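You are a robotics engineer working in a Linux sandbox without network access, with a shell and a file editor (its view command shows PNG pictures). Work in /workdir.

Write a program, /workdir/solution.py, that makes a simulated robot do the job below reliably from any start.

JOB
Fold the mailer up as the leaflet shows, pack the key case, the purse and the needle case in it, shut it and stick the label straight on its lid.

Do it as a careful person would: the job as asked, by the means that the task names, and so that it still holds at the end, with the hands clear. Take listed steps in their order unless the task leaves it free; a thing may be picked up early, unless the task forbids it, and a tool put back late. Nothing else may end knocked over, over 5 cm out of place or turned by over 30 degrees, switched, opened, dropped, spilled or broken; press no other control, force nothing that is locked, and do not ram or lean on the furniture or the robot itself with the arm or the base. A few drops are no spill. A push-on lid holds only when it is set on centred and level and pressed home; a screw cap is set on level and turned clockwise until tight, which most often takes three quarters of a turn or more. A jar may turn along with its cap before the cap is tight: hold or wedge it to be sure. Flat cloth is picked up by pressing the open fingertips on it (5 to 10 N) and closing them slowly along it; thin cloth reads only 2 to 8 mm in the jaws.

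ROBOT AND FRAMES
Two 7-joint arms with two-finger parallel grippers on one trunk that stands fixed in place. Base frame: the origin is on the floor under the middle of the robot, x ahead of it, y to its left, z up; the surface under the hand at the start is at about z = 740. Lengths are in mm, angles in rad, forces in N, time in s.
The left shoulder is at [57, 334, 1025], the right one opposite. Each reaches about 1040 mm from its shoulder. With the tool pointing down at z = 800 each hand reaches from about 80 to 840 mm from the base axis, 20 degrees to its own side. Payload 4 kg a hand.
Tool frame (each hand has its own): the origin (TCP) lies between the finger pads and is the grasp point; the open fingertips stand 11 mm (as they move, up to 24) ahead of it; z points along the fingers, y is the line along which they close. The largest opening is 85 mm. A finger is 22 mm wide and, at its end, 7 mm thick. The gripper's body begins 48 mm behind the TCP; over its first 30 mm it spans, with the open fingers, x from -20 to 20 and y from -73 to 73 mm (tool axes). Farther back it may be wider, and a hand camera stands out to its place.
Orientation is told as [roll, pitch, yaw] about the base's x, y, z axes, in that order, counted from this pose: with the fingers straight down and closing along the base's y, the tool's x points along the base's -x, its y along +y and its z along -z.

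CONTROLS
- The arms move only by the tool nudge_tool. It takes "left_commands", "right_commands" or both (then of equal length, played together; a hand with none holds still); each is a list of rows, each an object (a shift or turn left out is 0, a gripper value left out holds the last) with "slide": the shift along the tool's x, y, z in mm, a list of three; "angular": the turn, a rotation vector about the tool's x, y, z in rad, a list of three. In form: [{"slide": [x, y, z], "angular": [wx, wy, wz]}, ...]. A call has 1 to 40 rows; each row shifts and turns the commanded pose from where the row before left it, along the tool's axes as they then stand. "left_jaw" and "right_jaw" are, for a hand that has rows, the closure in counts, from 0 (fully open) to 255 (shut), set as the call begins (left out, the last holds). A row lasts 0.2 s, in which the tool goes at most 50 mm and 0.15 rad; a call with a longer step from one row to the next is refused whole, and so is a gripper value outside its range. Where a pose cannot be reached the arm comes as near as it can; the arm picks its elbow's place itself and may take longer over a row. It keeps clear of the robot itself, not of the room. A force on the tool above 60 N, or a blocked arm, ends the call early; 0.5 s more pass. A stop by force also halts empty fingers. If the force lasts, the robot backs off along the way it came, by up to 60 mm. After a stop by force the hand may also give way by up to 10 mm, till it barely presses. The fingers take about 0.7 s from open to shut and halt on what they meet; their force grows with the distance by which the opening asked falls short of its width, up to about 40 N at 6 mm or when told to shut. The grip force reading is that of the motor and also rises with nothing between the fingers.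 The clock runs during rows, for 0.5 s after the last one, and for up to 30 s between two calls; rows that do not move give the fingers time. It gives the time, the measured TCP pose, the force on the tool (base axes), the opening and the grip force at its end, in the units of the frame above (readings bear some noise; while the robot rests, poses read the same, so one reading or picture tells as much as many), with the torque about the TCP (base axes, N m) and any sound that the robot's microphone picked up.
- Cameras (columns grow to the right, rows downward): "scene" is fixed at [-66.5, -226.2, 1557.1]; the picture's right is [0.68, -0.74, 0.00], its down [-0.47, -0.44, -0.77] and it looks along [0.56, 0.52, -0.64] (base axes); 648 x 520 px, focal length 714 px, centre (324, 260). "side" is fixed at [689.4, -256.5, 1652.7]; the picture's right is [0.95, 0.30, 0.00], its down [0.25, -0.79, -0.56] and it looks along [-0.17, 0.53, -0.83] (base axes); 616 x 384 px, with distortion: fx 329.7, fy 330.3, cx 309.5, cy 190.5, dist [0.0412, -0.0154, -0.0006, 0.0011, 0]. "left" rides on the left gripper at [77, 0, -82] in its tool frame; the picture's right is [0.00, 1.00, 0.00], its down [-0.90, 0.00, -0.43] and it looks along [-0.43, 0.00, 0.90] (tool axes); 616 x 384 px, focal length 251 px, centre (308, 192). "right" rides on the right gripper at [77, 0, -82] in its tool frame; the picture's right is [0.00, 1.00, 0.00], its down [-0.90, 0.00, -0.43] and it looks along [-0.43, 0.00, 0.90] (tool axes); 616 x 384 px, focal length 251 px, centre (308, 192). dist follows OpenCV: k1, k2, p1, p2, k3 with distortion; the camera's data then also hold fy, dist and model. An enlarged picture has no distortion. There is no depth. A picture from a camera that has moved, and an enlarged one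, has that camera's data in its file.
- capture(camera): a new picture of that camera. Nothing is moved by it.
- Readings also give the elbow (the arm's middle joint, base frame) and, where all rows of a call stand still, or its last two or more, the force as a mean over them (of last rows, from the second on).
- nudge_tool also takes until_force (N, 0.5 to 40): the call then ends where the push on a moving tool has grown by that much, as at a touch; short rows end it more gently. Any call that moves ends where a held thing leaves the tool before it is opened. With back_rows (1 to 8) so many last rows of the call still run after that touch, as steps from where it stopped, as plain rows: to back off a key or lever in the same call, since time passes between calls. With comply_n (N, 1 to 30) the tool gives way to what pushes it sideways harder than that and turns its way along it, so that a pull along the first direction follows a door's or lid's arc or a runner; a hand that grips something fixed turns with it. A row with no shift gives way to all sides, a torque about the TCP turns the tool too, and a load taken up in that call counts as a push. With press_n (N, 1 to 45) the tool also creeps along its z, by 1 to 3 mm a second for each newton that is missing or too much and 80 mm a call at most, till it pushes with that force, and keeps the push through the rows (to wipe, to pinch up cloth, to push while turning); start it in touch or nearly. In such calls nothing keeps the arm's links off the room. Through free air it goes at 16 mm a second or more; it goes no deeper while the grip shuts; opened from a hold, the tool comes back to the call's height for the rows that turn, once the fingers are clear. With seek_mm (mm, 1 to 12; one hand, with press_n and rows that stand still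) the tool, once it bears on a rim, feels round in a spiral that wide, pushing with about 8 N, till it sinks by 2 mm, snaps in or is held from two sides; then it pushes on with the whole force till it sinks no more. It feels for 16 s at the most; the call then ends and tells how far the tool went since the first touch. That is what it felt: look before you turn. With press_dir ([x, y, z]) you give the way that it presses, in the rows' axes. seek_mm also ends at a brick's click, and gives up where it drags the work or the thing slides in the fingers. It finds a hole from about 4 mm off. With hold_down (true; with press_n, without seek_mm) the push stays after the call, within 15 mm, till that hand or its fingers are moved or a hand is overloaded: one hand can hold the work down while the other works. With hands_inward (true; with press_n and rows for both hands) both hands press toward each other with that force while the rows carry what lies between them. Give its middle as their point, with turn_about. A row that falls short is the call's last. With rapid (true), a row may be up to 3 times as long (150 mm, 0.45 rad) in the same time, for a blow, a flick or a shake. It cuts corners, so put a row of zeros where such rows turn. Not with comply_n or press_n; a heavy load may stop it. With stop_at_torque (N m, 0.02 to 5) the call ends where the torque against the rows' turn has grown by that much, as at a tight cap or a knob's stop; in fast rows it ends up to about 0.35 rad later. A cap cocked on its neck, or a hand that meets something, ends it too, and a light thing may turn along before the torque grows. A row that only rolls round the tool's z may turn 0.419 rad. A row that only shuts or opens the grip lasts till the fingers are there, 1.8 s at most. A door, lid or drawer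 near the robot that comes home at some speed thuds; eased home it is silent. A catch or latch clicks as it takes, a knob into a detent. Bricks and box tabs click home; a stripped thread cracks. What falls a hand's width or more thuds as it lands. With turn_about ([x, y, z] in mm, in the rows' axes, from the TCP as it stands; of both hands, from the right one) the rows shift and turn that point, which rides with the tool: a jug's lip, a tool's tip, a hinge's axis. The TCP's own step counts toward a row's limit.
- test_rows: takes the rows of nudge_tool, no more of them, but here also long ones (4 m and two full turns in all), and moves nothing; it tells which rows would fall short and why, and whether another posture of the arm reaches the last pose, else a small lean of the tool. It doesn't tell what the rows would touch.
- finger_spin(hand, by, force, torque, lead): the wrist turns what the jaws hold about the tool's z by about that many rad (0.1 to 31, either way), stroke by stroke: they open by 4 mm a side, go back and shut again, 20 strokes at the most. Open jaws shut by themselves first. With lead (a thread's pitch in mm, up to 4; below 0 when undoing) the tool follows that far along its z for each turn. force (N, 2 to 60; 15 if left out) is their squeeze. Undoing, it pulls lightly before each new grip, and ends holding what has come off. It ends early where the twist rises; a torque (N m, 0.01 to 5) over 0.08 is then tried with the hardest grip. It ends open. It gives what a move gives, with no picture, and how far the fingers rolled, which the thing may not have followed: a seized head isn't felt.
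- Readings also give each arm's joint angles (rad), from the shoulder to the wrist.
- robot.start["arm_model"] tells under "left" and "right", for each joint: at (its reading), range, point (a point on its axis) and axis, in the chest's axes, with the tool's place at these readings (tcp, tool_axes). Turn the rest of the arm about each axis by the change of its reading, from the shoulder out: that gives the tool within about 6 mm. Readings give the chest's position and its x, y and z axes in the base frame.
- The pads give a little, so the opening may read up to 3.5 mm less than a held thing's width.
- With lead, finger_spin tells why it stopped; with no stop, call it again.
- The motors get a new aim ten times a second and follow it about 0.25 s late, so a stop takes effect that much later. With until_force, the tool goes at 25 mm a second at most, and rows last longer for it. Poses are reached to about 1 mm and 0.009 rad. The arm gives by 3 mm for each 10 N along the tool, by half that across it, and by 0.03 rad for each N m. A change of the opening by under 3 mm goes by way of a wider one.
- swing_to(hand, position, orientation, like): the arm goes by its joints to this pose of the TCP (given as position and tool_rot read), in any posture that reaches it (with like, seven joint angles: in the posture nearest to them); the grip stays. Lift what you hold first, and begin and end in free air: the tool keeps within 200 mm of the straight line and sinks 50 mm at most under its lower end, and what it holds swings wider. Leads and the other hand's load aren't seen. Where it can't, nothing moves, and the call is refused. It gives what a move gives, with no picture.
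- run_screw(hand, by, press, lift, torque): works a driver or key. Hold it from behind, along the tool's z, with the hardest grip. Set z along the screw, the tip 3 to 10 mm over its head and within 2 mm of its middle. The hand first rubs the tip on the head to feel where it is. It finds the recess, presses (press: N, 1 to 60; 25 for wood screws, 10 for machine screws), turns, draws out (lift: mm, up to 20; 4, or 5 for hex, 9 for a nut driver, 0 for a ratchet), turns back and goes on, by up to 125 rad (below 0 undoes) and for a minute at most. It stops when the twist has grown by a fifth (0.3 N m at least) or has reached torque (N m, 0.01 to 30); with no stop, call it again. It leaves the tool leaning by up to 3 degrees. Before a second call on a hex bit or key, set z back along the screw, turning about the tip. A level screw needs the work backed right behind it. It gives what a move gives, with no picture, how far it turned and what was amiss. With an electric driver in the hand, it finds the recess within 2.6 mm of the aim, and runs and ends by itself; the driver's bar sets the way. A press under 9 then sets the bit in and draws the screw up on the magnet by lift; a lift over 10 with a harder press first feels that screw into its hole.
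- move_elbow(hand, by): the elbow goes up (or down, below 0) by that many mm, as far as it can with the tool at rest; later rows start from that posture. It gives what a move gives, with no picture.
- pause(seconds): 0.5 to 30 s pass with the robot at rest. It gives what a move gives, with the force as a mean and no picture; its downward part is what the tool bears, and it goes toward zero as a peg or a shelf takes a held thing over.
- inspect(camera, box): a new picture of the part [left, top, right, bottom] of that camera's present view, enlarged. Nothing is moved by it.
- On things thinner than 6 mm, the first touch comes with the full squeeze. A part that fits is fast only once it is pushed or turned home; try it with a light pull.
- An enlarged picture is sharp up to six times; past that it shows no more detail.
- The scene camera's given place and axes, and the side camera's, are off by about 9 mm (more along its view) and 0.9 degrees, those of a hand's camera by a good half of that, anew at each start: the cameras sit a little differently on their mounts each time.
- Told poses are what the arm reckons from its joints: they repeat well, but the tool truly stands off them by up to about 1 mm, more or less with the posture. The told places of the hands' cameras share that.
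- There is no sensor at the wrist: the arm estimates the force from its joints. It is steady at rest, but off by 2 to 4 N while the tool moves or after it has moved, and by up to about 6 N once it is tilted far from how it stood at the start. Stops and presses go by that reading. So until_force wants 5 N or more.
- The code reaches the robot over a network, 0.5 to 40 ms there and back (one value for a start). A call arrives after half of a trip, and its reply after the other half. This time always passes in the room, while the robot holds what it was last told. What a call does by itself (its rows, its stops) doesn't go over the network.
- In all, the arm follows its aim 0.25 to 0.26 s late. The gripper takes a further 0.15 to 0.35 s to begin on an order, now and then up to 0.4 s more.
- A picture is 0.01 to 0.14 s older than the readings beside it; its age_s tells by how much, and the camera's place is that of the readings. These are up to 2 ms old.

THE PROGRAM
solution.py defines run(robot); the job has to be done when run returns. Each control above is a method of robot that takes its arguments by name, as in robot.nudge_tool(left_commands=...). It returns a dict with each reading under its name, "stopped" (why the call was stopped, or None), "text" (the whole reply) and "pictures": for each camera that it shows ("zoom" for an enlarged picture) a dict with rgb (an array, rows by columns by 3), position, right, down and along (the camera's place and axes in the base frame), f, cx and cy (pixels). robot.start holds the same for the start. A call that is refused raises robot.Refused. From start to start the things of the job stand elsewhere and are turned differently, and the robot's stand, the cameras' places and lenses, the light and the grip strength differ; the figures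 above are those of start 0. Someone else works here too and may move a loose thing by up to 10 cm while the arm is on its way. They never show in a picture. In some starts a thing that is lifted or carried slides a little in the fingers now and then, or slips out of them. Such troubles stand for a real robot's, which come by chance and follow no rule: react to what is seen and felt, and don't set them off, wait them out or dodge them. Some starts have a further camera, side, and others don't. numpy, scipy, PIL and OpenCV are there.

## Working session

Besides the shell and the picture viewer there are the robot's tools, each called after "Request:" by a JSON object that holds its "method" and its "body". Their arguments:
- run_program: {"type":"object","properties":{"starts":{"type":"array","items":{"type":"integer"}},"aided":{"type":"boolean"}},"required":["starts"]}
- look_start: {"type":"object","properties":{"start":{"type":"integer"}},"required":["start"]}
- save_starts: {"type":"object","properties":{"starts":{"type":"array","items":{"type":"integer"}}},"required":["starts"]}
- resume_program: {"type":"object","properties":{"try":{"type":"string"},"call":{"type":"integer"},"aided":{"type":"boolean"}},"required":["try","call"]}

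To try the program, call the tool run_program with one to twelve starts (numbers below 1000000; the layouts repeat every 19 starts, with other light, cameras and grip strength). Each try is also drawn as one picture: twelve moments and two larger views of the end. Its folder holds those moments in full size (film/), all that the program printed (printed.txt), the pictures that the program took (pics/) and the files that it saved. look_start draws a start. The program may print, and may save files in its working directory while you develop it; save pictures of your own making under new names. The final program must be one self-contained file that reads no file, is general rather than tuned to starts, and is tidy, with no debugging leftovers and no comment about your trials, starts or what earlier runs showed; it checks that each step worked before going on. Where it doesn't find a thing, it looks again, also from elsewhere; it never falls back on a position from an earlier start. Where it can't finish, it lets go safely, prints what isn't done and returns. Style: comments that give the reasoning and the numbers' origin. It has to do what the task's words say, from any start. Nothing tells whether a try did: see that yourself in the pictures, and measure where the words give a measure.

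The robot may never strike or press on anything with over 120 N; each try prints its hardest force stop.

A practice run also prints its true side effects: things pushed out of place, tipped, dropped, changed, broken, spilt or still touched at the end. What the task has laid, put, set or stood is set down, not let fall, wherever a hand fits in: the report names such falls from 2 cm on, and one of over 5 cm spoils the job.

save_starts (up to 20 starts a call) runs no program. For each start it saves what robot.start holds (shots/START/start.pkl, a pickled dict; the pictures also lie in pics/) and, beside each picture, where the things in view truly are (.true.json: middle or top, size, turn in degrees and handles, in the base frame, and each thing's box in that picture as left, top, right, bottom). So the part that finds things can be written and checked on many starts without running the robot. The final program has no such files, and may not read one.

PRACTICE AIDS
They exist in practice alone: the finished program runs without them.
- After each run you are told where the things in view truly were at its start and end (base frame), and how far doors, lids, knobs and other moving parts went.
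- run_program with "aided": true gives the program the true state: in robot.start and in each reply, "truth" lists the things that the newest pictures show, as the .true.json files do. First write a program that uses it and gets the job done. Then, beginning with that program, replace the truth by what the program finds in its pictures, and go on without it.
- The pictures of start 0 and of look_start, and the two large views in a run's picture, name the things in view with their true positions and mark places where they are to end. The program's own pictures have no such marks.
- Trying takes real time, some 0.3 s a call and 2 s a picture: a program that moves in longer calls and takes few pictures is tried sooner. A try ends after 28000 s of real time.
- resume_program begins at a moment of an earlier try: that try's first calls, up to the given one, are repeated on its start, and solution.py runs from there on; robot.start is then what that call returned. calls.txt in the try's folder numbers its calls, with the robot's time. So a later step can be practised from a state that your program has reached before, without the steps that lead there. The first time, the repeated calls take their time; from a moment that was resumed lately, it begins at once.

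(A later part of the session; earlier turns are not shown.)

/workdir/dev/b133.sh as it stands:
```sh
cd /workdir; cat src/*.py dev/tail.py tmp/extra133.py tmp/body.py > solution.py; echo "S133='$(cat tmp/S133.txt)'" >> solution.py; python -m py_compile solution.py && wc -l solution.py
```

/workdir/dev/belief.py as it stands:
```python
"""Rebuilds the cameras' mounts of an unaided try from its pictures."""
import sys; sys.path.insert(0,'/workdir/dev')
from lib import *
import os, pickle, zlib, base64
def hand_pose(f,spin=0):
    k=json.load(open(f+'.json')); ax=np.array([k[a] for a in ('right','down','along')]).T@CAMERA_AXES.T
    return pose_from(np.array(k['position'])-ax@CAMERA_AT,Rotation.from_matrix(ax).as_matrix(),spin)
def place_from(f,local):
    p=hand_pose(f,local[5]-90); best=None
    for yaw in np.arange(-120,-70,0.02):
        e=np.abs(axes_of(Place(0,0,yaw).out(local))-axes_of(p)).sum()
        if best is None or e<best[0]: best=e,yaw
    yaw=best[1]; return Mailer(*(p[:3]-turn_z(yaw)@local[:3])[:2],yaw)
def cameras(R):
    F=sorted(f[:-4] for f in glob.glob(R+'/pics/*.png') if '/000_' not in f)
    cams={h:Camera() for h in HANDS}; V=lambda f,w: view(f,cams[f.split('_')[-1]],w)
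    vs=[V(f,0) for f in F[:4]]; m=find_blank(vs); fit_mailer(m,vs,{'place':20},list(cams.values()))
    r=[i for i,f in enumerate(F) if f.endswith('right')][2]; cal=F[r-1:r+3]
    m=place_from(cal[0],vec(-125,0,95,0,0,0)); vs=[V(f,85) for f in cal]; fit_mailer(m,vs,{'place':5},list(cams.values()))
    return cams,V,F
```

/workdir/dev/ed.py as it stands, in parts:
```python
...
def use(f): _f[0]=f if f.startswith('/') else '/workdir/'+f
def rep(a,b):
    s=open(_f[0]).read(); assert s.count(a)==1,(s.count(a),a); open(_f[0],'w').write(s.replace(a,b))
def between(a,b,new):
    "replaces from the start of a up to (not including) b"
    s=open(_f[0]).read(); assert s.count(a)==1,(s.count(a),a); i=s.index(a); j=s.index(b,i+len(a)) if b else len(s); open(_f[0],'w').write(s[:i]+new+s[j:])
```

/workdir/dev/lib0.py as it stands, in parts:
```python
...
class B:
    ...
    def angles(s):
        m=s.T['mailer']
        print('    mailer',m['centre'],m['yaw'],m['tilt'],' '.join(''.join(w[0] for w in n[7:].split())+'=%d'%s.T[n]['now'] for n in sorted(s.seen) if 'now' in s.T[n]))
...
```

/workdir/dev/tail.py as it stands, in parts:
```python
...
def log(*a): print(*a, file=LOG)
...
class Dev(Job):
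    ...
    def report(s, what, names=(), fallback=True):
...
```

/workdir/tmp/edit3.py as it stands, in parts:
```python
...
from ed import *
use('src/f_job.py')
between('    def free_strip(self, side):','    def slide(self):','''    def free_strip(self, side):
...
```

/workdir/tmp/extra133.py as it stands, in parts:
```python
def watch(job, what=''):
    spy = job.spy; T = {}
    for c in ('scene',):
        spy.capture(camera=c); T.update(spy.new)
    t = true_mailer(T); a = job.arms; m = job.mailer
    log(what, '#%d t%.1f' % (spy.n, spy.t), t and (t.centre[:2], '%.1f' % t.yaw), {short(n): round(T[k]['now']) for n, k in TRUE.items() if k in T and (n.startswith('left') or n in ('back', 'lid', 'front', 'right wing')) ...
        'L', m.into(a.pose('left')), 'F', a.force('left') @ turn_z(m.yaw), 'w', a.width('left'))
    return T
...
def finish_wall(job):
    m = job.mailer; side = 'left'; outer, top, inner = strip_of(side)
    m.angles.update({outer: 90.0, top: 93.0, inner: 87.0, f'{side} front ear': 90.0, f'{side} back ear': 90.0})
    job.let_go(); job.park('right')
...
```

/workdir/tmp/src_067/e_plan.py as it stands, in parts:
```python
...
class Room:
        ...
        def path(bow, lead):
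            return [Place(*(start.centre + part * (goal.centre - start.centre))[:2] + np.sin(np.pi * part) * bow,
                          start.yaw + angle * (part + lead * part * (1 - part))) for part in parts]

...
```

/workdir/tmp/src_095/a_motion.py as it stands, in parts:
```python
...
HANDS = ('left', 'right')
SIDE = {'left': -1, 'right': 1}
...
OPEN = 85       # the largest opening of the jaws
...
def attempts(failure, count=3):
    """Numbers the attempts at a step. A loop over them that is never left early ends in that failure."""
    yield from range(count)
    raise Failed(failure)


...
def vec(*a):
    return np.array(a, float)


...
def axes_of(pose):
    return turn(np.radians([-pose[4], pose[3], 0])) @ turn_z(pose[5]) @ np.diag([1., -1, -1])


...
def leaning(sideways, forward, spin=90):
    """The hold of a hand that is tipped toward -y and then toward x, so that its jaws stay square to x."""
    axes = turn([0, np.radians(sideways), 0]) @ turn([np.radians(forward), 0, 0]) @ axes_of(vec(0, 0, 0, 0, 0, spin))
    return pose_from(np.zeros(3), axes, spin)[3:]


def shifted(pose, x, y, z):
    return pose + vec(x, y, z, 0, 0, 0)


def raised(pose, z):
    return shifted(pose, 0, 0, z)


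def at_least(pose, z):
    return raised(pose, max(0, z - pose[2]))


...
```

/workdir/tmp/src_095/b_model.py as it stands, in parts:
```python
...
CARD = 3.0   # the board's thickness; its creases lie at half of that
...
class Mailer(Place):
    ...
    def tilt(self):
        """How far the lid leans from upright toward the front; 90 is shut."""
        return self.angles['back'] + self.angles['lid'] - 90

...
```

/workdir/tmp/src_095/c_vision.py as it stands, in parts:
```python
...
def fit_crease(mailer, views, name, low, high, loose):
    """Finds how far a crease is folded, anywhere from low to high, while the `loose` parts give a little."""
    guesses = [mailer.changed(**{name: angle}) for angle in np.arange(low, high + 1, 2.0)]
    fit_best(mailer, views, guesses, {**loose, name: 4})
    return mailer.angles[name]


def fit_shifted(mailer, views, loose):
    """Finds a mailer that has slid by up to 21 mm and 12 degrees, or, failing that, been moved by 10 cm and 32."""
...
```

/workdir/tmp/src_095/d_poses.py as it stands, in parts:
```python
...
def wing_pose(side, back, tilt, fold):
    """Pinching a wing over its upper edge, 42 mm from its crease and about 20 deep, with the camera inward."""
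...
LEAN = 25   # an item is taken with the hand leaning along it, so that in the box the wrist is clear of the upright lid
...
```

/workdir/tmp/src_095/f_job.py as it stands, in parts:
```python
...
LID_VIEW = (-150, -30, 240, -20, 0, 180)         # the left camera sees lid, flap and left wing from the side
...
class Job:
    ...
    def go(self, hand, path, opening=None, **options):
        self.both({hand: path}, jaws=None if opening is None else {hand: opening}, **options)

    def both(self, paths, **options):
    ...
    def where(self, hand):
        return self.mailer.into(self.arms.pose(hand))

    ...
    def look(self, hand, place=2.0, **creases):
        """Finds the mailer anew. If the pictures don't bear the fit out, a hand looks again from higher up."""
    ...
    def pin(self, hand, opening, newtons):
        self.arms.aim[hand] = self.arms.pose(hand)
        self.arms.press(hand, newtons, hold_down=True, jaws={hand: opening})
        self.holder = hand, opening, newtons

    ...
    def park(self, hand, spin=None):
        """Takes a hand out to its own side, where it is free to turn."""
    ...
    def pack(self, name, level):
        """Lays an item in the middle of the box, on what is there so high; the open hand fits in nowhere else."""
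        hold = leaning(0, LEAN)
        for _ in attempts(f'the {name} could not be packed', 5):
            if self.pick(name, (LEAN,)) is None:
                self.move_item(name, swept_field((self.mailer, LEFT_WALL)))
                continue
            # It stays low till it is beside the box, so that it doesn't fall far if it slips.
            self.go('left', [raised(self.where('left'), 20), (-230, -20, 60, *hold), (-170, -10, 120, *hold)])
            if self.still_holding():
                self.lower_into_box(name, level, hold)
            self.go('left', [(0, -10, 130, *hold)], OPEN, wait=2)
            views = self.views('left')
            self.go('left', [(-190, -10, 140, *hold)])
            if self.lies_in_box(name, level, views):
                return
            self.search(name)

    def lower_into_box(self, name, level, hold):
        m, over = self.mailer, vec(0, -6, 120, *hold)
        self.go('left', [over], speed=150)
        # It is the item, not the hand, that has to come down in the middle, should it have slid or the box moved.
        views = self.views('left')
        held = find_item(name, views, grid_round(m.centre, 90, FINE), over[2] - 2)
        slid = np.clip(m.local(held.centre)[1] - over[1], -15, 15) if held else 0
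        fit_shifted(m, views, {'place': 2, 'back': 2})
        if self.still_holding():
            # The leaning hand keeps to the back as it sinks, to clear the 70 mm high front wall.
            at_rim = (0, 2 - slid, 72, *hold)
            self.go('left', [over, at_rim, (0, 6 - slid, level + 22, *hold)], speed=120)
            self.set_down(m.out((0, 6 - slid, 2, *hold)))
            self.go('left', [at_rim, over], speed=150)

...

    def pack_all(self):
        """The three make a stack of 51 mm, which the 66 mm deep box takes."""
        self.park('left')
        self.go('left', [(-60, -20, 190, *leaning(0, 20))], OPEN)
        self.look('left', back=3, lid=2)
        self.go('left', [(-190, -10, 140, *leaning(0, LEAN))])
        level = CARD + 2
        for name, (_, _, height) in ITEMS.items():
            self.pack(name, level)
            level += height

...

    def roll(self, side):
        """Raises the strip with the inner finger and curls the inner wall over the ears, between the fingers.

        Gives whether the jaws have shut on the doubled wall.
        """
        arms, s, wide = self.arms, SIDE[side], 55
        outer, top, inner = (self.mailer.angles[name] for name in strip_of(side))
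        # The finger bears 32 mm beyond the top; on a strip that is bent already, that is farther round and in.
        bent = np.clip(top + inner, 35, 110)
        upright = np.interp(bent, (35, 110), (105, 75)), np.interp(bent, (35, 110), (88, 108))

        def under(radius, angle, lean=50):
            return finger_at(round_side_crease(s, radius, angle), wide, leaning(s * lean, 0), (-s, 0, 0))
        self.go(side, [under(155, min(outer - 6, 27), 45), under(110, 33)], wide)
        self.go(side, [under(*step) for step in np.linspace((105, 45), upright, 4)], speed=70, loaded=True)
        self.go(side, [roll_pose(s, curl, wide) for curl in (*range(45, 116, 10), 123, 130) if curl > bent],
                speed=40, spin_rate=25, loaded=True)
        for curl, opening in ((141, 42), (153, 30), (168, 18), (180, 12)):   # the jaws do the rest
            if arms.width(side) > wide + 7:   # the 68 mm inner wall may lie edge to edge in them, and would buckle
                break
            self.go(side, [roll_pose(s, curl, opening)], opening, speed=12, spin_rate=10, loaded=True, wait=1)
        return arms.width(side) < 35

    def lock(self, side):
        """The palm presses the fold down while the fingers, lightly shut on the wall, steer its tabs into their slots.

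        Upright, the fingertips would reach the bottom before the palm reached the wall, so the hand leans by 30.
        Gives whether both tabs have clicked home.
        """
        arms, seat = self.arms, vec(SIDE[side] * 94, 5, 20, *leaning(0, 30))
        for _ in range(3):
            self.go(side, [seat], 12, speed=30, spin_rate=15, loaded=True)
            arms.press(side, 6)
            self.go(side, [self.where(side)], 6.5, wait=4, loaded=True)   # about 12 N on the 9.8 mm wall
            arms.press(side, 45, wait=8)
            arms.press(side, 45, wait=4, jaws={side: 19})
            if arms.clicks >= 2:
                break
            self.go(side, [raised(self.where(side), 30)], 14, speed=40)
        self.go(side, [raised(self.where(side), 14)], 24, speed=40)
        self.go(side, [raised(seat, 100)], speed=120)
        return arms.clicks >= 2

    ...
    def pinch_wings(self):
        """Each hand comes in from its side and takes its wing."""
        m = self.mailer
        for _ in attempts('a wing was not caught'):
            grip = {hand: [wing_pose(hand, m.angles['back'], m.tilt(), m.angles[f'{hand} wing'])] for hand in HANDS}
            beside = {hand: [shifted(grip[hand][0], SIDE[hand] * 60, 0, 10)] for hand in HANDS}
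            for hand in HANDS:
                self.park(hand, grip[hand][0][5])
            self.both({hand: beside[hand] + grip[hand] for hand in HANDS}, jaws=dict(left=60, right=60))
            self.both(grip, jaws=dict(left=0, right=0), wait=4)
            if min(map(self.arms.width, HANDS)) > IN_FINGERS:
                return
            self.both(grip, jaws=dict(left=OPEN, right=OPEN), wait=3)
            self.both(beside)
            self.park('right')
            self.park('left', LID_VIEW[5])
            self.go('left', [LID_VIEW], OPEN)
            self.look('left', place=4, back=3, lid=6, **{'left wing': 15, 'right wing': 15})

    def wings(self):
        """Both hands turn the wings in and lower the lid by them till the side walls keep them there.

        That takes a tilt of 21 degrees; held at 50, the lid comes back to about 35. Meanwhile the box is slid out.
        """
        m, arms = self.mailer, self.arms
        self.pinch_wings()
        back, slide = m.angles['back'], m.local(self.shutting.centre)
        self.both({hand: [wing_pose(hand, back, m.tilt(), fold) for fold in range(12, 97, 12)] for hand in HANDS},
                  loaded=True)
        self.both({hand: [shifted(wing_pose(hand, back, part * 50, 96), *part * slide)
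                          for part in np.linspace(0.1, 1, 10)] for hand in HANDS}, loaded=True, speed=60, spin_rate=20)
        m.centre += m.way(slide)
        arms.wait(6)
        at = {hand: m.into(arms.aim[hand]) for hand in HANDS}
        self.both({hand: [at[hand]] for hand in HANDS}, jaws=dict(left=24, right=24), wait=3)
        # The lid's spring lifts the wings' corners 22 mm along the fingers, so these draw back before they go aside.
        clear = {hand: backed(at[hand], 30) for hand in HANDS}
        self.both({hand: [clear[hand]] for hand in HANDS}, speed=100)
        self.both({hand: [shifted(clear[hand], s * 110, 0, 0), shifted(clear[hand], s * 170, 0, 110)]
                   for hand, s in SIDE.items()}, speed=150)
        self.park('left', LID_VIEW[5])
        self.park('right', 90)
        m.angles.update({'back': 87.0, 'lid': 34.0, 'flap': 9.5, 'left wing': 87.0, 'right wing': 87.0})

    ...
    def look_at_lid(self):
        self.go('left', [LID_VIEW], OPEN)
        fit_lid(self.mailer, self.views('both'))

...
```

```bash
cd /workdir; cat > tmp/e1.py <<'E'
import sys; sys.path.insert(0,'/workdir/dev'); sys.path.insert(0,'/workdir')
from ed import *
use('src/f_job.py')
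rep("""        upright = np.interp(bent, (35, 110), (105, 75)), np.interp(bent, (35, 110), (88, 108))
""","""        upright = np.interp(bent, (35, 110), (105, 75)), np.interp(bent, (35, 110), (88, 108))
        forward = np.interp(bent, (50, 80), (0, 20))   # so far in, the camera has to pass in front of the lid's wing
""")
rep("leaning(s * lean, 0), (-s, 0, 0))\n        self.go(side, [under(155","leaning(s * lean, forward), (-s, 0, 0))\n        self.go(side, [under(155")
rep("""            # It stays low till it is beside the box, so that it doesn't fall far if it slips.
            self.go('left', [raised(self.where('left'), 20), (-230, -20, 60, *hold), (-170, -10, 120, *hold)])
""","""            # It stays low till it is beside the box, so that it doesn't fall far if it slips.
            self.go('left', [raised(self.where('left'), 20), (-230, -20, 60, *hold), (-170, -10, high, *hold)])
""")
rep("""        hold = leaning(0, LEAN)
        for _ in attempts(f'the {name} could not be packed', 5):
""","""        hold = leaning(0, LEAN)
        high = 120 if self.mailer.angles['left wing'] < 20 else 180   # over the wall, or over a wing that is bent in
        for _ in attempts(f'the {name} could not be packed', 5):
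""")
rep("""        self.go('left', [over], speed=150)
        # It is the item""","""        self.go('left', [at_least(over, self.where('left')[2]), over], speed=150)
        # It is the item""")
between("    def pack_all(self):","        level = CARD + 2",'''    def look_into_box(self):
        """Finds the open box from above, and how far each wing is bent."""
        self.park('left', 90)
        self.go('left', [(0, -20, 190, *leaning(0, 20))], OPEN)
        self.look('left', back=3, lid=2)
        views = self.views('left')
        for side in HANDS:
            fit_crease(self.mailer, views, side + ' wing', -10, 90, {'place': 0.5, 'back': 1, 'lid': 1})
        self.go('left', [(-190, -20, 190, *leaning(0, 20))])

    def pack_all(self):
        """The three make a stack of 51 mm, which the 66 mm deep box takes."""
        self.look_into_box()
''')
rep('''"""Each hand comes in from its side and takes its wing."""''','''"""Each hand comes in from its side, along its wing, and takes it."""''')
rep("""            beside = {hand: [shifted(grip[hand][0], SIDE[hand] * 60, 0, 10)] for hand in HANDS}
""","""            beside = {hand: [raised(shifted(pose, *-60 * axes_of(pose)[:, 0]), 10)] for hand, (pose,) in grip.items()}
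""")
rep("""            self.park('left', LID_VIEW[5])
            self.go('left', [LID_VIEW], OPEN)
            self.look('left', place=4, back=3, lid=6, **{'left wing': 15, 'right wing': 15})
""","""            self.look_into_box()
""")
rep("""        self.both({hand: [wing_pose(hand, back, m.tilt(), fold) for fold in range(12, 97, 12)] for hand in HANDS},
                  loaded=True)
""","""        folds = {hand: np.linspace(m.angles[f'{hand} wing'], 96, 9)[1:] for hand in HANDS}
        self.both({hand: [wing_pose(hand, back, m.tilt(), fold) for fold in folds[hand]] for hand in HANDS},
                  loaded=True)
""")
E
cat dev/ed.py ed.py 2>/dev/null | head -30; python tmp/e1.py; diff tmp/src_095/f_job.py src/f_job.py
cat > tmp/wingtest.py <<'E'
import sys; sys.path.insert(0,'/workdir/dev')
from belief import *
from multiprocessing import Pool
def one(R):
    try: cams,V,F=cameras(R)
    except Exception as e: return R,'nocam'
    out=[]
    for f in F:
        if not f.endswith('left'): continue
        p=hand_pose(f,0)
        for loc in (vec(-60,-20,190,*leaning(0,20)),vec(0,-10,130,*leaning(0,25))):
            if abs(p[2]-740-loc[2])<1.5 and abs(np.hypot(*p[3:5])-np.hypot(*loc[3:5]))<1:
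                m=place_from(f,loc)
                m.angles.update({'front':87,'back':86,'lid':1,'flap':10})
                for s in HANDS: m.angles.update({s+' outer':90,s+' top':93,s+' inner':87,s+' front ear':90,s+' back ear':90})
                v=[V(f,85)]; fit_shifted(m,v,{'place':2,'back':3,'lid':2})
                for s in HANDS: fit_crease(m,v,s+' wing',-10,90,{'place':.5,'back':1,'lid':1})
                out.append('%s:%.0f,%.0f(b%.0f l%.0f)'%('hi' if loc[2]>150 else 'lo',m.angles['left wing'],m.angles['right wing'],m.angles['back'],m.angles['lid']))
                if len(out)>=2: return R,out
    return R,out
if __name__=='__main__':
    with Pool(6) as p:
        for r in p.imap(one,sorted(glob.glob('runs/095_*')+glob.glob('runs/086_*')+glob.glob('runs/078_*'))): print(*r,flush=True)
E
nproc; (OMP_NUM_THREADS=1 OPENBLAS_NUM_THREADS=1 python tmp/wingtest.py > tmp/wingtest.txt 2>&1 &)
```

```text
"usage: from ed import *; use(file); rep(a,b)"
_f=[None]
def use(f): _f[0]=f if f.startswith('/') else '/workdir/'+f
def rep(a,b):
    s=open(_f[0]).read(); assert s.count(a)==1,(s.count(a),a); open(_f[0],'w').write(s.replace(a,b))
def between(a,b,new):
    "replaces from the start of a up to (not including) b"
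    s=open(_f[0]).read(); assert s.count(a)==1,(s.count(a),a); i=s.index(a); j=s.index(b,i+len(a)) if b else len(s); open(_f[0],'w').write(s[:i]+new+s[j:])
300a301
>         high = 120 if self.mailer.angles['left wing'] < 20 else 180   # over the wall, or over a wing that is bent in
306c307
<             self.go('left', [raised(self.where('left'), 20), (-230, -20, 60, *hold), (-170, -10, 120, *hold)])
---
>             self.go('left', [raised(self.where('left'), 20), (-230, -20, 60, *hold), (-170, -10, high, *hold)])
318c319
<         self.go('left', [over], speed=150)
---
>         self.go('left', [at_least(over, self.where('left')[2]), over], speed=150)
341a343,352
>     def look_into_box(self):
>         """Finds the open box from above, and how far each wing is bent."""
>         self.park('left', 90)
>         self.go('left', [(0, -20, 190, *leaning(0, 20))], OPEN)
>         self.look('left', back=3, lid=2)
>         views = self.views('left')
>         for side in HANDS:
>             fit_crease(self.mailer, views, side + ' wing', -10, 90, {'place': 0.5, 'back': 1, 'lid': 1})
>         self.go('left', [(-190, -20, 190, *leaning(0, 20))])
> 
344,347c355
<         self.park('left')
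<         self.go('left', [(-60, -20, 190, *leaning(0, 20))], OPEN)
<         self.look('left', back=3, lid=2)
<         self.go('left', [(-190, -10, 140, *leaning(0, LEAN))])
---
>         self.look_into_box()
609a618
>         forward = np.interp(bent, (50, 80), (0, 20))   # so far in, the camera has to pass in front of the lid's wing
612c621
<             return finger_at(round_side_crease(s, radius, angle), wide, leaning(s * lean, 0), (-s, 0, 0))
---
>             return finger_at(round_side_crease(s, radius, angle), wide, leaning(s * lean, forward), (-s, 0, 0))
677c686
<         """Each hand comes in from its side and takes its wing."""
---
>         """Each hand comes in from its side, along its wing, and takes it."""
681c690
<             beside = {hand: [shifted(grip[hand][0], SIDE[hand] * 60, 0, 10)] for hand in HANDS}
---
>             beside = {hand: [raised(shifted(pose, *-60 * axes_of(pose)[:, 0]), 10)] for hand, (pose,) in grip.items()}
691,693c700
<             self.park('left', LID_VIEW[5])
<             self.go('left', [LID_VIEW], OPEN)
<             self.look('left', place=4, back=3, lid=6, **{'left wing': 15, 'right wing': 15})
---
>             self.look_into_box()
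703c710,711
<         self.both({hand: [wing_pose(hand, back, m.tilt(), fold) for fold in range(12, 97, 12)] for hand in HANDS},
---
>         folds = {hand: np.linspace(m.angles[f'{hand} wing'], 96, 9)[1:] for hand in HANDS}
>         self.both({hand: [wing_pose(hand, back, m.tilt(), fold) for fold in folds[hand]] for hand in HANDS},
2
```

```bash
cd /workdir; python - <<'E'
import sys; sys.path.insert(0,'/workdir/dev')
from ed import *
use('src/f_job.py')
rep("        self.go('left', [(-190, -20, 190, *leaning(0, 20))])\n","        self.go('left', [(-190, -10, 140, *leaning(0, LEAN))])\n")
E
cat > tmp/body.py <<'E'
def body(job):
    a = job.arms; m = job.mailer
    job.pin(*job.holder); a.clicks = 0
    log('roll', job.roll('left')); watch(job); log('lock', job.lock('left')); watch(job)
    finish_wall(job)
    job.look_into_box(); job.report(('wings',), ['left wing', 'right wing', 'back', 'lid'])
E
bash dev/b133.sh
```

```text
2515 solution.py
```

Request:
{"method": "resume_program", "body": {"try": "095_start133", "call": 346, "aided": true}}

```text
start 133: the program ran to its end; ended at 697 s after 31 calls; force stops 0; side effects: none; picture: runs/097_start133/film.png
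truly, at the start (base frame, mm): mailer middle [414.0, 255.0, 741.0], turned -94.0 degrees; key case middle [347.0, 651.0, 748.0], turned -139.0 degrees; mailer inside top [418.0, 254.0, 743.0], turned -94.0 degrees; purse middle [629.0, 473.0, 749.0], turned 101.0 degrees; needle case middle [630.0, 591.0, 748.0], turned -43.0 degrees; label middle [679.0, -31.0, 815.0], turned -53.0 degrees; mailer right wall top middle [403.0, 84.0, 741.0], turned to 0.0 degrees (shut 90.0, open 0.0); mailer right inner wall middle [401.0, 47.0, 741.0], turned to 0.0 degrees (shut 90.0, open 0.0); mailer right outer wall middle [405.0, 122.0, 741.0], turned to 0.0 degrees (shut 90.0, open 0.0); mailer right front ear middle [312.0, 138.0, 741.0], turned to -0.0 degrees (shut 90.0, open 0.0); mailer left inner wall middle [427.0, 462.0, 741.0], turned to 0.0 degrees (shut 90.0, open 0.0); mailer right back ear middle [501.0, 126.0, 741.0], turned to 0.0 degrees (shut 90.0, open 0.0); mailer left wall top middle [424.0, 425.0, 741.0], turned to 0.0 degrees (shut 90.0, open 0.0); mailer front wall middle [318.0, 261.0, 741.0], turned to 0.0 degrees (shut 90.0, open 0.0); mailer left outer wall middle [422.0, 387.0, 741.0], turned to 0.0 degrees (shut 90.0, open 0.0); mailer back wall middle [510.0, 249.0, 741.0], turned to -0.0 degrees (shut 90.0, open 0.0)
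truly, at the end (base frame, mm): mailer middle [500.0, 232.0, 741.0], turned -94.0 degrees; key case middle [347.0, 651.0, 748.0], turned -139.0 degrees; mailer inside top [504.0, 232.0, 743.0], turned -94.0 degrees; purse middle [515.0, 636.0, 749.0], turned 90.0 degrees; needle case middle [630.0, 591.0, 748.0], turned -43.0 degrees; label middle [679.0, -31.0, 815.0], turned -53.0 degrees; mailer left lid wing middle [578.0, 340.0, 871.0], turned to 0.2 degrees (shut 90.0, open 0.0); mailer left wall top middle [507.0, 327.0, 810.0], turned to 91.8 degrees (shut 90.0, open 0.0); mailer left outer wall middle [507.0, 330.0, 776.0], turned to 89.6 degrees (shut 90.0, open 0.0); mailer left front ear middle [470.0, 330.0, 777.0], turned to 89.5 degrees (shut 90.0, open 0.0); mailer left inner wall middle [507.0, 323.0, 776.0], turned to 87.6 degrees (shut 90.0, open 0.0); mailer right lid wing middle [562.0, 115.0, 871.0], turned to 0.2 degrees (shut 90.0, open 0.0); mailer left back ear middle [543.0, 324.0, 777.0], turned to 89.5 degrees (shut 90.0, open 0.0); mailer right wall top middle [494.0, 137.0, 811.0], turned to 89.6 degrees (shut 90.0, open 0.0); mailer right outer wall middle [493.0, 134.0, 776.0], turned to 89.6 degrees (shut 90.0, open 0.0); mailer right front ear middle [457.0, 140.0, 777.0], turned to 89.5 degrees (shut 90.0, open 0.0)
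truly, parts that move: mailer right wall top turns from 90 (shut) to 0 (open) degrees: 0 at the start, 0 to 89.7 on the way, 89.6 at the end; mailer right inner wall turns from 90 (shut) to 0 (open) degrees: 0 at the start, 0 to 89.8 on the way, 89.8 at the end; mailer right outer wall turns from 90 (shut) to 0 (open) degrees: 0 at the start, 0 to 89.6 on the way, 89.6 at the end; mailer right front ear turns from 90 (shut) to 0 (open) degrees: -0 at the start, -0 to 89.5 on the way, 89.5 at the end; mailer left inner wall turns from 90 (shut) to 0 (open) degrees: 0 at the start, 0 to 109.7 on the way, 87.6 at the end; mailer right back ear turns from 90 (shut) to 0 (open) degrees: 0 at the start, 0 to 0 on the way, 0 at the end; mailer left wall top turns from 90 (shut) to 0 (open) degrees: 0 at the start, 0 to 92.7 on the way, 91.8 at the end; mailer front wall turns from 90 (shut) to 0 (open) degrees: 0 at the start, 0 to 84.9 on the way, 84.9 at the end
```

```bash
cd /workdir; cut -c1-420 runs/097_start133/log.txt; cat tmp/wingtest.txt
```

```text
roll True
 #356 t667.2 (array([502.4, 234.4]), '-93.9') {'front': 85, 'back': 86, 'lo': 90, 'lt': 72, 'li': 101, 'lbe': 90} clicks 0 L [-92.4   0.4  32.4  -0.2 -19.7  90.2] F [ 1.8 -1.4 -0.8] w 14.5
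  #357 STOP stopped in row 2 (left hand): the held thing left the tool; the commanded pose is now the measured one
  #361 heard: click, click
lock True
 #365 t679.4 (array([502.6, 235. ]), '-93.8') {'front': 85, 'back': 86, 'lo': 90, 'lt': 92, 'li': 88, 'lw': 0} clicks 2 L [-94.3   3.9 113.6  -0.1 -30.5  90. ] F [ 0.2 -1.3 -2.7] w 24.1
#374 t692  look at [500 232] -94 err [-0.9 -1.2] 0.4 back=84(86) lid=2(0) | q0.45 
#377 t697  wings at [500 232] -94 err [-0.9 -1.3] 0.4 lw=-0(0) rw=-0(0) back=84(86) lid=2(0) | q0.46 
runs/078_start100 ['hi:-2,-2(b84 l6)', 'lo:-1,-1(b84 l4)']
runs/078_start101 ['hi:-2,-1(b85 l2)', 'lo:-0,-1(b84 l2)']
runs/078_start102 ['hi:-2,-3(b84 l3)', 'lo:-0,1(b84 l1)']
runs/078_start103 []
runs/078_start104 ['hi:-2,-0(b85 l2)', 'lo:-0,-1(b84 l2)']
runs/078_start105 ['hi:-1,-1(b86 l3)', 'lo:-0,0(b85 l2)']
runs/078_start106 []
runs/078_start107 ['hi:-2,-1(b85 l2)', 'lo:-0,-0(b85 l2)']
runs/078_start108 ['hi:-3,-1(b85 l1)', 'lo:0,-1(b84 l2)']
runs/078_start109 ['hi:-1,-0(b84 l2)', 'lo:-0,0(b83 l3)']
runs/078_start110 ['hi:1,-1(b85 l1)', 'lo:0,-0(b84 l1)']
runs/078_start111 ['hi:-1,-0(b83 l2)', 'lo:-1,-1(b84 l2)']
runs/086_start112 ['hi:-1,-2(b83 l3)', 'lo:1,1(b83 l-0)']
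runs/086_start113 ['hi:-1,-0(b83 l3)', 'lo:-1,-1(b84 l2)']
runs/086_start114 ['hi:-2,-1(b86 l2)', 'lo:0,-0(b85 l2)']
runs/086_start115 ['hi:-2,-1(b84 l3)', 'lo:-0,-1(b84 l2)']
runs/086_start116 ['hi:-2,-1(b85 l3)', 'lo:-0,-0(b85 l2)']
runs/086_start117 ['hi:-2,-1(b85 l2)', 'lo:-0,-1(b84 l2)']
runs/086_start118 ['hi:-1,-2(b85 l3)', 'lo:-1,-0(b85 l2)']
runs/086_start119 ['hi:-2,-2(b85 l2)', 'lo:0,-0(b84 l1)']
runs/086_start120 ['hi:-2,-1(b85 l2)', 'lo:-0,-0(b84 l2)']
runs/086_start121 []
runs/086_start122 ['hi:-3,-1(b85 l2)', 'lo:-2,-1(b84 l2)']
runs/086_start123 ['hi:-3,-0(b86 l2)', 'lo:0,0(b85 l2)']
runs/095_start124 ['hi:-3,-1(b86 l1)', 'lo:-1,-1(b84 l2)']
runs/095_start125 ['hi:-3,-2(b85 l2)', 'lo:-1,-0(b84 l2)']
runs/095_start126 ['hi:-2,-2(b85 l3)', 'lo:-0,0(b84 l2)']
runs/095_start127 ['hi:-1,-2(b85 l3)', 'lo:-0,-1(b85 l2)']
runs/095_start128 ['hi:-2,-2(b84 l3)', 'lo:0,0(b83 l3)']
runs/095_start129 ['lo:-1,-1(b84 l1)', 'lo:-1,-1(b83 l3)']
runs/095_start130 ['hi:-1,-1(b85 l3)', 'lo:-0,-1(b84 l3)']
runs/095_start131 ['hi:-2,-2(b86 l2)', 'lo:-1,-1(b84 l2)']
runs/095_start132 ['hi:-3,-1(b84 l2)', 'lo:-1,-1(b84 l3)']
runs/095_start133 ['hi:57,-1(b84 l-0)', 'lo:44,-1(b85 l1)']
runs/095_start134 ['hi:-3,-1(b85 l2)', 'lo:-0,-0(b84 l2)']
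runs/095_start135 ['hi:-2,-1(b85 l2)', 'lo:-0,0(b84 l3)']
```

```bash
cd /workdir; python - <<'E'
import re,textwrap
s=open('tmp/src_095/f_job.py').read()
old=textwrap.dedent(s[s.index('    def roll(self, side):'):s.index('    def lock(self, side):')]).replace('def roll','def old_roll')
open('tmp/body.py','w').write(old+'''
def body(job):
    a = job.arms; m = job.mailer
    job.pin(*job.holder); a.clicks = 0
    log('roll', old_roll(job, 'left')); log('lock', job.lock('left')); watch(job)
    finish_wall(job)
    job.look_into_box(); job.report(('wings',), ['left wing', 'right wing', 'back', 'lid'])
    job.pack('key case', CARD + 2); watch(job, 'packed')
    m.angles['left wing'] = 0.0
    real = job.look_into_box
    def lib(): real(); job.report(('wings',), ['left wing', 'right wing', 'back', 'lid'])
    job.look_into_box = lib
    job.wings(); watch(job, 'wings')
    job.look_at_lid()
''')
E
bash dev/b133.sh; python - <<'E'
import sys; sys.path.insert(0,'/workdir/dev')
from belief import *
for f in sorted(glob.glob('runs/095_start129/pics/*left.png'))[-24:-8]: print(f[-12:],hand_pose(f[:-4],0))
E
```

```text
2546 solution.py
424_left.png [488.  233.1 870.8 -25.    2.   -3.7]
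429_left.png [ 545.2  640.9 1041.2  -24.6   -0.1   -0.1]
434_left.png [543.6 645.4 803.5   1.8 -25.1  94.2]
443_left.png [495.3 231.7 859.9 -25.    1.4  -3.6]
451_left.png [489.2 231.9 870.1 -24.7   1.8  -4. ]
457_left.png [678.9 649.  801.  -12.2 -21.5  60.1]
461_left.png [681.5 653.1 802.9  -5.3 -24.3  77.6]
470_left.png [492.2 232.7 860.3 -24.8   1.5  -4.2]
478_left.png [489.3 232.  869.5 -24.7   1.7  -3.7]
484_left.png [616.3 756.3 801.7   0.2 -25.   90.1]
493_left.png [492.8 233.2 860.7 -25.    1.6  -4. ]
500_left.png [488.8 231.7 869.9 -25.    1.8  -4.4]
536_left.png [580.1 387.3 980.5   1.2  19.7  86.3]
544_left.png [580.2 387.4 980.6   1.2  19.7  86.3]
567_left.png [587.  389.5 982.1   1.2  19.7  86. ]
574_left.png [586.9 389.7 982.1   1.2  19.7  86. ]
```

Request:
{"method": "resume_program", "body": {"try": "095_start133", "call": 346, "aided": true}}

```text
start 133: the program ran to its end; ended at 858 s after 128 calls; force stops 0; side effects: none; picture: runs/098_start133/film.png
truly, at the start (base frame, mm): mailer middle [414.0, 255.0, 741.0], turned -94.0 degrees; key case middle [347.0, 651.0, 748.0], turned -139.0 degrees; mailer inside top [418.0, 254.0, 743.0], turned -94.0 degrees; purse middle [629.0, 473.0, 749.0], turned 101.0 degrees; needle case middle [630.0, 591.0, 748.0], turned -43.0 degrees; label middle [679.0, -31.0, 815.0], turned -53.0 degrees; mailer right wall top middle [403.0, 84.0, 741.0], turned to 0.0 degrees (shut 90.0, open 0.0); mailer right inner wall middle [401.0, 47.0, 741.0], turned to 0.0 degrees (shut 90.0, open 0.0); mailer right outer wall middle [405.0, 122.0, 741.0], turned to 0.0 degrees (shut 90.0, open 0.0); mailer right front ear middle [312.0, 138.0, 741.0], turned to -0.0 degrees (shut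 90.0, open 0.0); mailer left inner wall middle [427.0, 462.0, 741.0], turned to 0.0 degrees (shut 90.0, open 0.0); mailer right back ear middle [501.0, 126.0, 741.0], turned to 0.0 degrees (shut 90.0, open 0.0); mailer left wall top middle [424.0, 425.0, 741.0], turned to 0.0 degrees (shut 90.0, open 0.0); mailer front wall middle [318.0, 261.0, 741.0], turned to 0.0 degrees (shut 90.0, open 0.0); mailer left outer wall middle [422.0, 387.0, 741.0], turned to 0.0 degrees (shut 90.0, open 0.0); mailer back wall middle [510.0, 249.0, 741.0], turned to -0.0 degrees (shut 90.0, open 0.0)
truly, at the end (base frame, mm): mailer middle [603.0, 235.0, 741.0], turned -95.0 degrees; key case middle [601.0, 235.0, 751.0], turned 176.0 degrees; mailer inside top [607.0, 235.0, 743.0], turned -95.0 degrees; purse middle [515.0, 636.0, 749.0], turned 90.0 degrees; needle case middle [630.0, 591.0, 748.0], turned -43.0 degrees; label middle [679.0, -31.0, 815.0], turned -53.0 degrees; mailer tuck flap middle [600.0, 236.0, 943.0], turned to 8.9 degrees (shut 90.0, open 0.0); mailer left lid wing middle [629.0, 323.0, 853.0], turned to 83.8 degrees (shut 90.0, open 0.0); mailer right lid wing middle [613.0, 144.0, 853.0], turned to 84.0 degrees (shut 90.0, open 0.0); mailer right wall top middle [594.0, 141.0, 811.0], turned to 89.5 degrees (shut 90.0, open 0.0); mailer left wall top middle [612.0, 330.0, 811.0], turned to 90.3 degrees (shut 90.0, open 0.0); label feeder middle [708.0, -9.0, 777.0], turned -53.0 degrees; mailer right outer wall middle [594.0, 137.0, 776.0], turned to 89.5 degrees (shut 90.0, open 0.0); mailer right front ear middle [558.0, 144.0, 777.0], turned to 89.5 degrees (shut 90.0, open 0.0); mailer right inner wall middle [595.0, 144.0, 777.0], turned to 89.9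 degrees (shut 90.0, open 0.0); mailer right back ear middle [631.0, 137.0, 777.0], turned to 89.5 degrees (shut 90.0, open 0.0)
truly, parts that move: mailer right wall top turns from 90 (shut) to 0 (open) degrees: 0 at the start, 0 to 89.7 on the way, 89.5 at the end; mailer right inner wall turns from 90 (shut) to 0 (open) degrees: 0 at the start, 0 to 89.9 on the way, 89.9 at the end; mailer right outer wall turns from 90 (shut) to 0 (open) degrees: 0 at the start, 0 to 89.6 on the way, 89.5 at the end; mailer right front ear turns from 90 (shut) to 0 (open) degrees: -0 at the start, -0 to 89.5 on the way, 89.5 at the end; mailer left inner wall turns from 90 (shut) to 0 (open) degrees: 0 at the start, 0 to 110 on the way, 89.1 at the end; mailer right back ear turns from 90 (shut) to 0 (open) degrees: 0 at the start, 0 to 89.5 on the way, 89.5 at the end; mailer left wall top turns from 90 (shut) to 0 (open) degrees: 0 at the start, 0 to 91.4 on the way, 90.3 at the end; mailer front wall turns from 90 (shut) to 0 (open) degrees: 0 at the start, 0 to 84.7 on the way, 84.7 at the end
```

```bash
cd /workdir; cut -c1-320 runs/098_start133/log.txt
```

```text
roll True
  #356 STOP stopped in row 4 (left hand): the held thing left the tool; the commanded pose is now the measured one
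  #360 heard: click, click
lock True
 #364 t679.4 (array([504.6, 233.8]), '-95.0') {'front': 85, 'back': 85, 'lo': 90, 'lt': 90, 'li': 89, 'lw': 55} clicks 2 L [-93.8   3.  113.3   0.3 -30.6  90.2] F [ 0.5 -0.7 -2.4] w 24.1
#373 t694  look at [502 231] -95 err [-1.6 -1.3] 0.6 back=84(85) lid=1(-1) | lw 0(55) q0.36 
#376 t700  wings at [502 231] -95 err [-1.1 -1.3] 0.2 lw=51(55) rw=-1(0) back=83(85) lid=1(-1) | q0.40 
#385 t711 picked lean 25 spin 42 w47.6 key case true [347.0, 651.0, 748.0] -139.0 tilt 0 err [0.5 0.5] 1
  #386 STOP stopped in row 10 (left hand): the held thing left the tool; the commanded pose is now the measured one
#402 t733 picked lean 25 spin 26 w47.6 key case true [407.0, 572.0, 748.0] -154.0 tilt 0 err [0.  1.5] 0
  held key case (array([-2.5, -6.2]), np.float64(86.57795981005961)) true [ -1.1  -7.6 126. ]
#414 t752  look at [502 231] -95 err [ 0.8 -1.1] 0.4 back=83(85) | q0.45 
packed key case [ 0.2  5.5 11. ] yaw -89.41886840897172 tilt 0
packed #415 t752.4 (array([502., 231.]), '-95.0') {'lid': -1, 'lo': 90, 'lt': 90, 'li': 89, 'lbe': 90, 'lw': 55, 'rw': 0} clicks 2 L [-189.9  -10.   139.5   -0.3  -25.    89.7] F [ 0.5  0.1 -1. ] w 84.7
#441 t793  look at [502 231] -95 err [-1.7 -1.4] 0.6 back=82(85) lid=2(-0) | lw 0(55) q0.38 
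#444 t799  wings at [502 231] -95 err [-1.6 -1.4] 0.6 lw=59(55) rw=1(-1) back=82(85) lid=3(-0) | q0.42 
  #461 swing left 9 s from [0.4, 0.1, 0.8, 1.7, 2.8, -0.4, -2.5] to [-0.4, 0.1, -0.1, 1.7, 0.1, 0.4, -0.1]
wings #469 t853.9 (array([603.3, 235.3]), '-95.0') {'lo': 90, 'lt': 90, 'li': 89, 'lfe': 90, 'lw': 84, 'rw': 84} clicks 2 L [-239.2  -11.3  170.5  -10.3    0.3  179.8] F [ 1.  -1.3 -2.2] w 24.1
#474 t858  lid at [603 235] -95 err [-0.3  1.1] -0.2 lid=28(nan) flap=11(9) back=87(nan) lw=87(84) rw=87(84) | q0.27 
```

```bash
cd /workdir; python - <<'E'
import sys; sys.path.insert(0,'/workdir/dev')
from belief import *
for f in sorted(glob.glob('runs/095_start129/pics/*left.png'))[-28:-22]: print(f[-12:],hand_pose(f[:-4],0))
E
cp -r src tmp/src_099; dev/build.sh final; awk 'length>120' solution.py | wc -l; python -m pyflakes solution.py 2>/dev/null | head; diff tmp/src_095/f_job.py src/f_job.py | grep '^>'
```

```text
372_left.png [517.9 491.2 805.2  -0.3  -0.2  -4.1]
380_left.png [518.2 485.2 830.3   3.2  44.5  -4.1]
406_left.png [485.4 293.8 932.  -20.    1.7  -3.6]
413_left.png [543.  651.5 802.4  -0.  -24.7  90. ]
424_left.png [488.  233.1 870.8 -25.    2.   -3.7]
429_left.png [ 545.2  640.9 1041.2  -24.6   -0.1   -0.1]
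2277 solution.py
0
>         high = 120 if self.mailer.angles['left wing'] < 20 else 180   # over the wall, or over a wing that is bent in
>             self.go('left', [raised(self.where('left'), 20), (-230, -20, 60, *hold), (-170, -10, high, *hold)])
>         self.go('left', [at_least(over, self.where('left')[2]), over], speed=150)
>     def look_into_box(self):
>         """Finds the open box from above, and how far each wing is bent."""
>         self.park('left', 90)
>         self.go('left', [(0, -20, 190, *leaning(0, 20))], OPEN)
>         views = self.views('left')
>         for side in HANDS:
>             fit_crease(self.mailer, views, side + ' wing', -10, 90, {'place': 0.5, 'back': 1, 'lid': 1})
> 
>     def pack_all(self):
>         """The three make a stack of 51 mm, which the 66 mm deep box takes."""
>         self.look_into_box()
>         forward = np.interp(bent, (50, 80), (0, 20))   # so far in, the camera has to pass in front of the lid's wing
>             return finger_at(round_side_crease(s, radius, angle), wide, leaning(s * lean, forward), (-s, 0, 0))
>         """Each hand comes in from its side, along its wing, and takes it."""
>             beside = {hand: [raised(shifted(pose, *-60 * axes_of(pose)[:, 0]), 10)] for hand, (pose,) in grip.items()}
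>             self.look_into_box()
>         folds = {hand: np.linspace(m.angles[f'{hand} wing'], 96, 9)[1:] for hand in HANDS}
>         self.both({hand: [wing_pose(hand, back, m.tilt(), fold) for fold in folds[hand]] for hand in HANDS},
```

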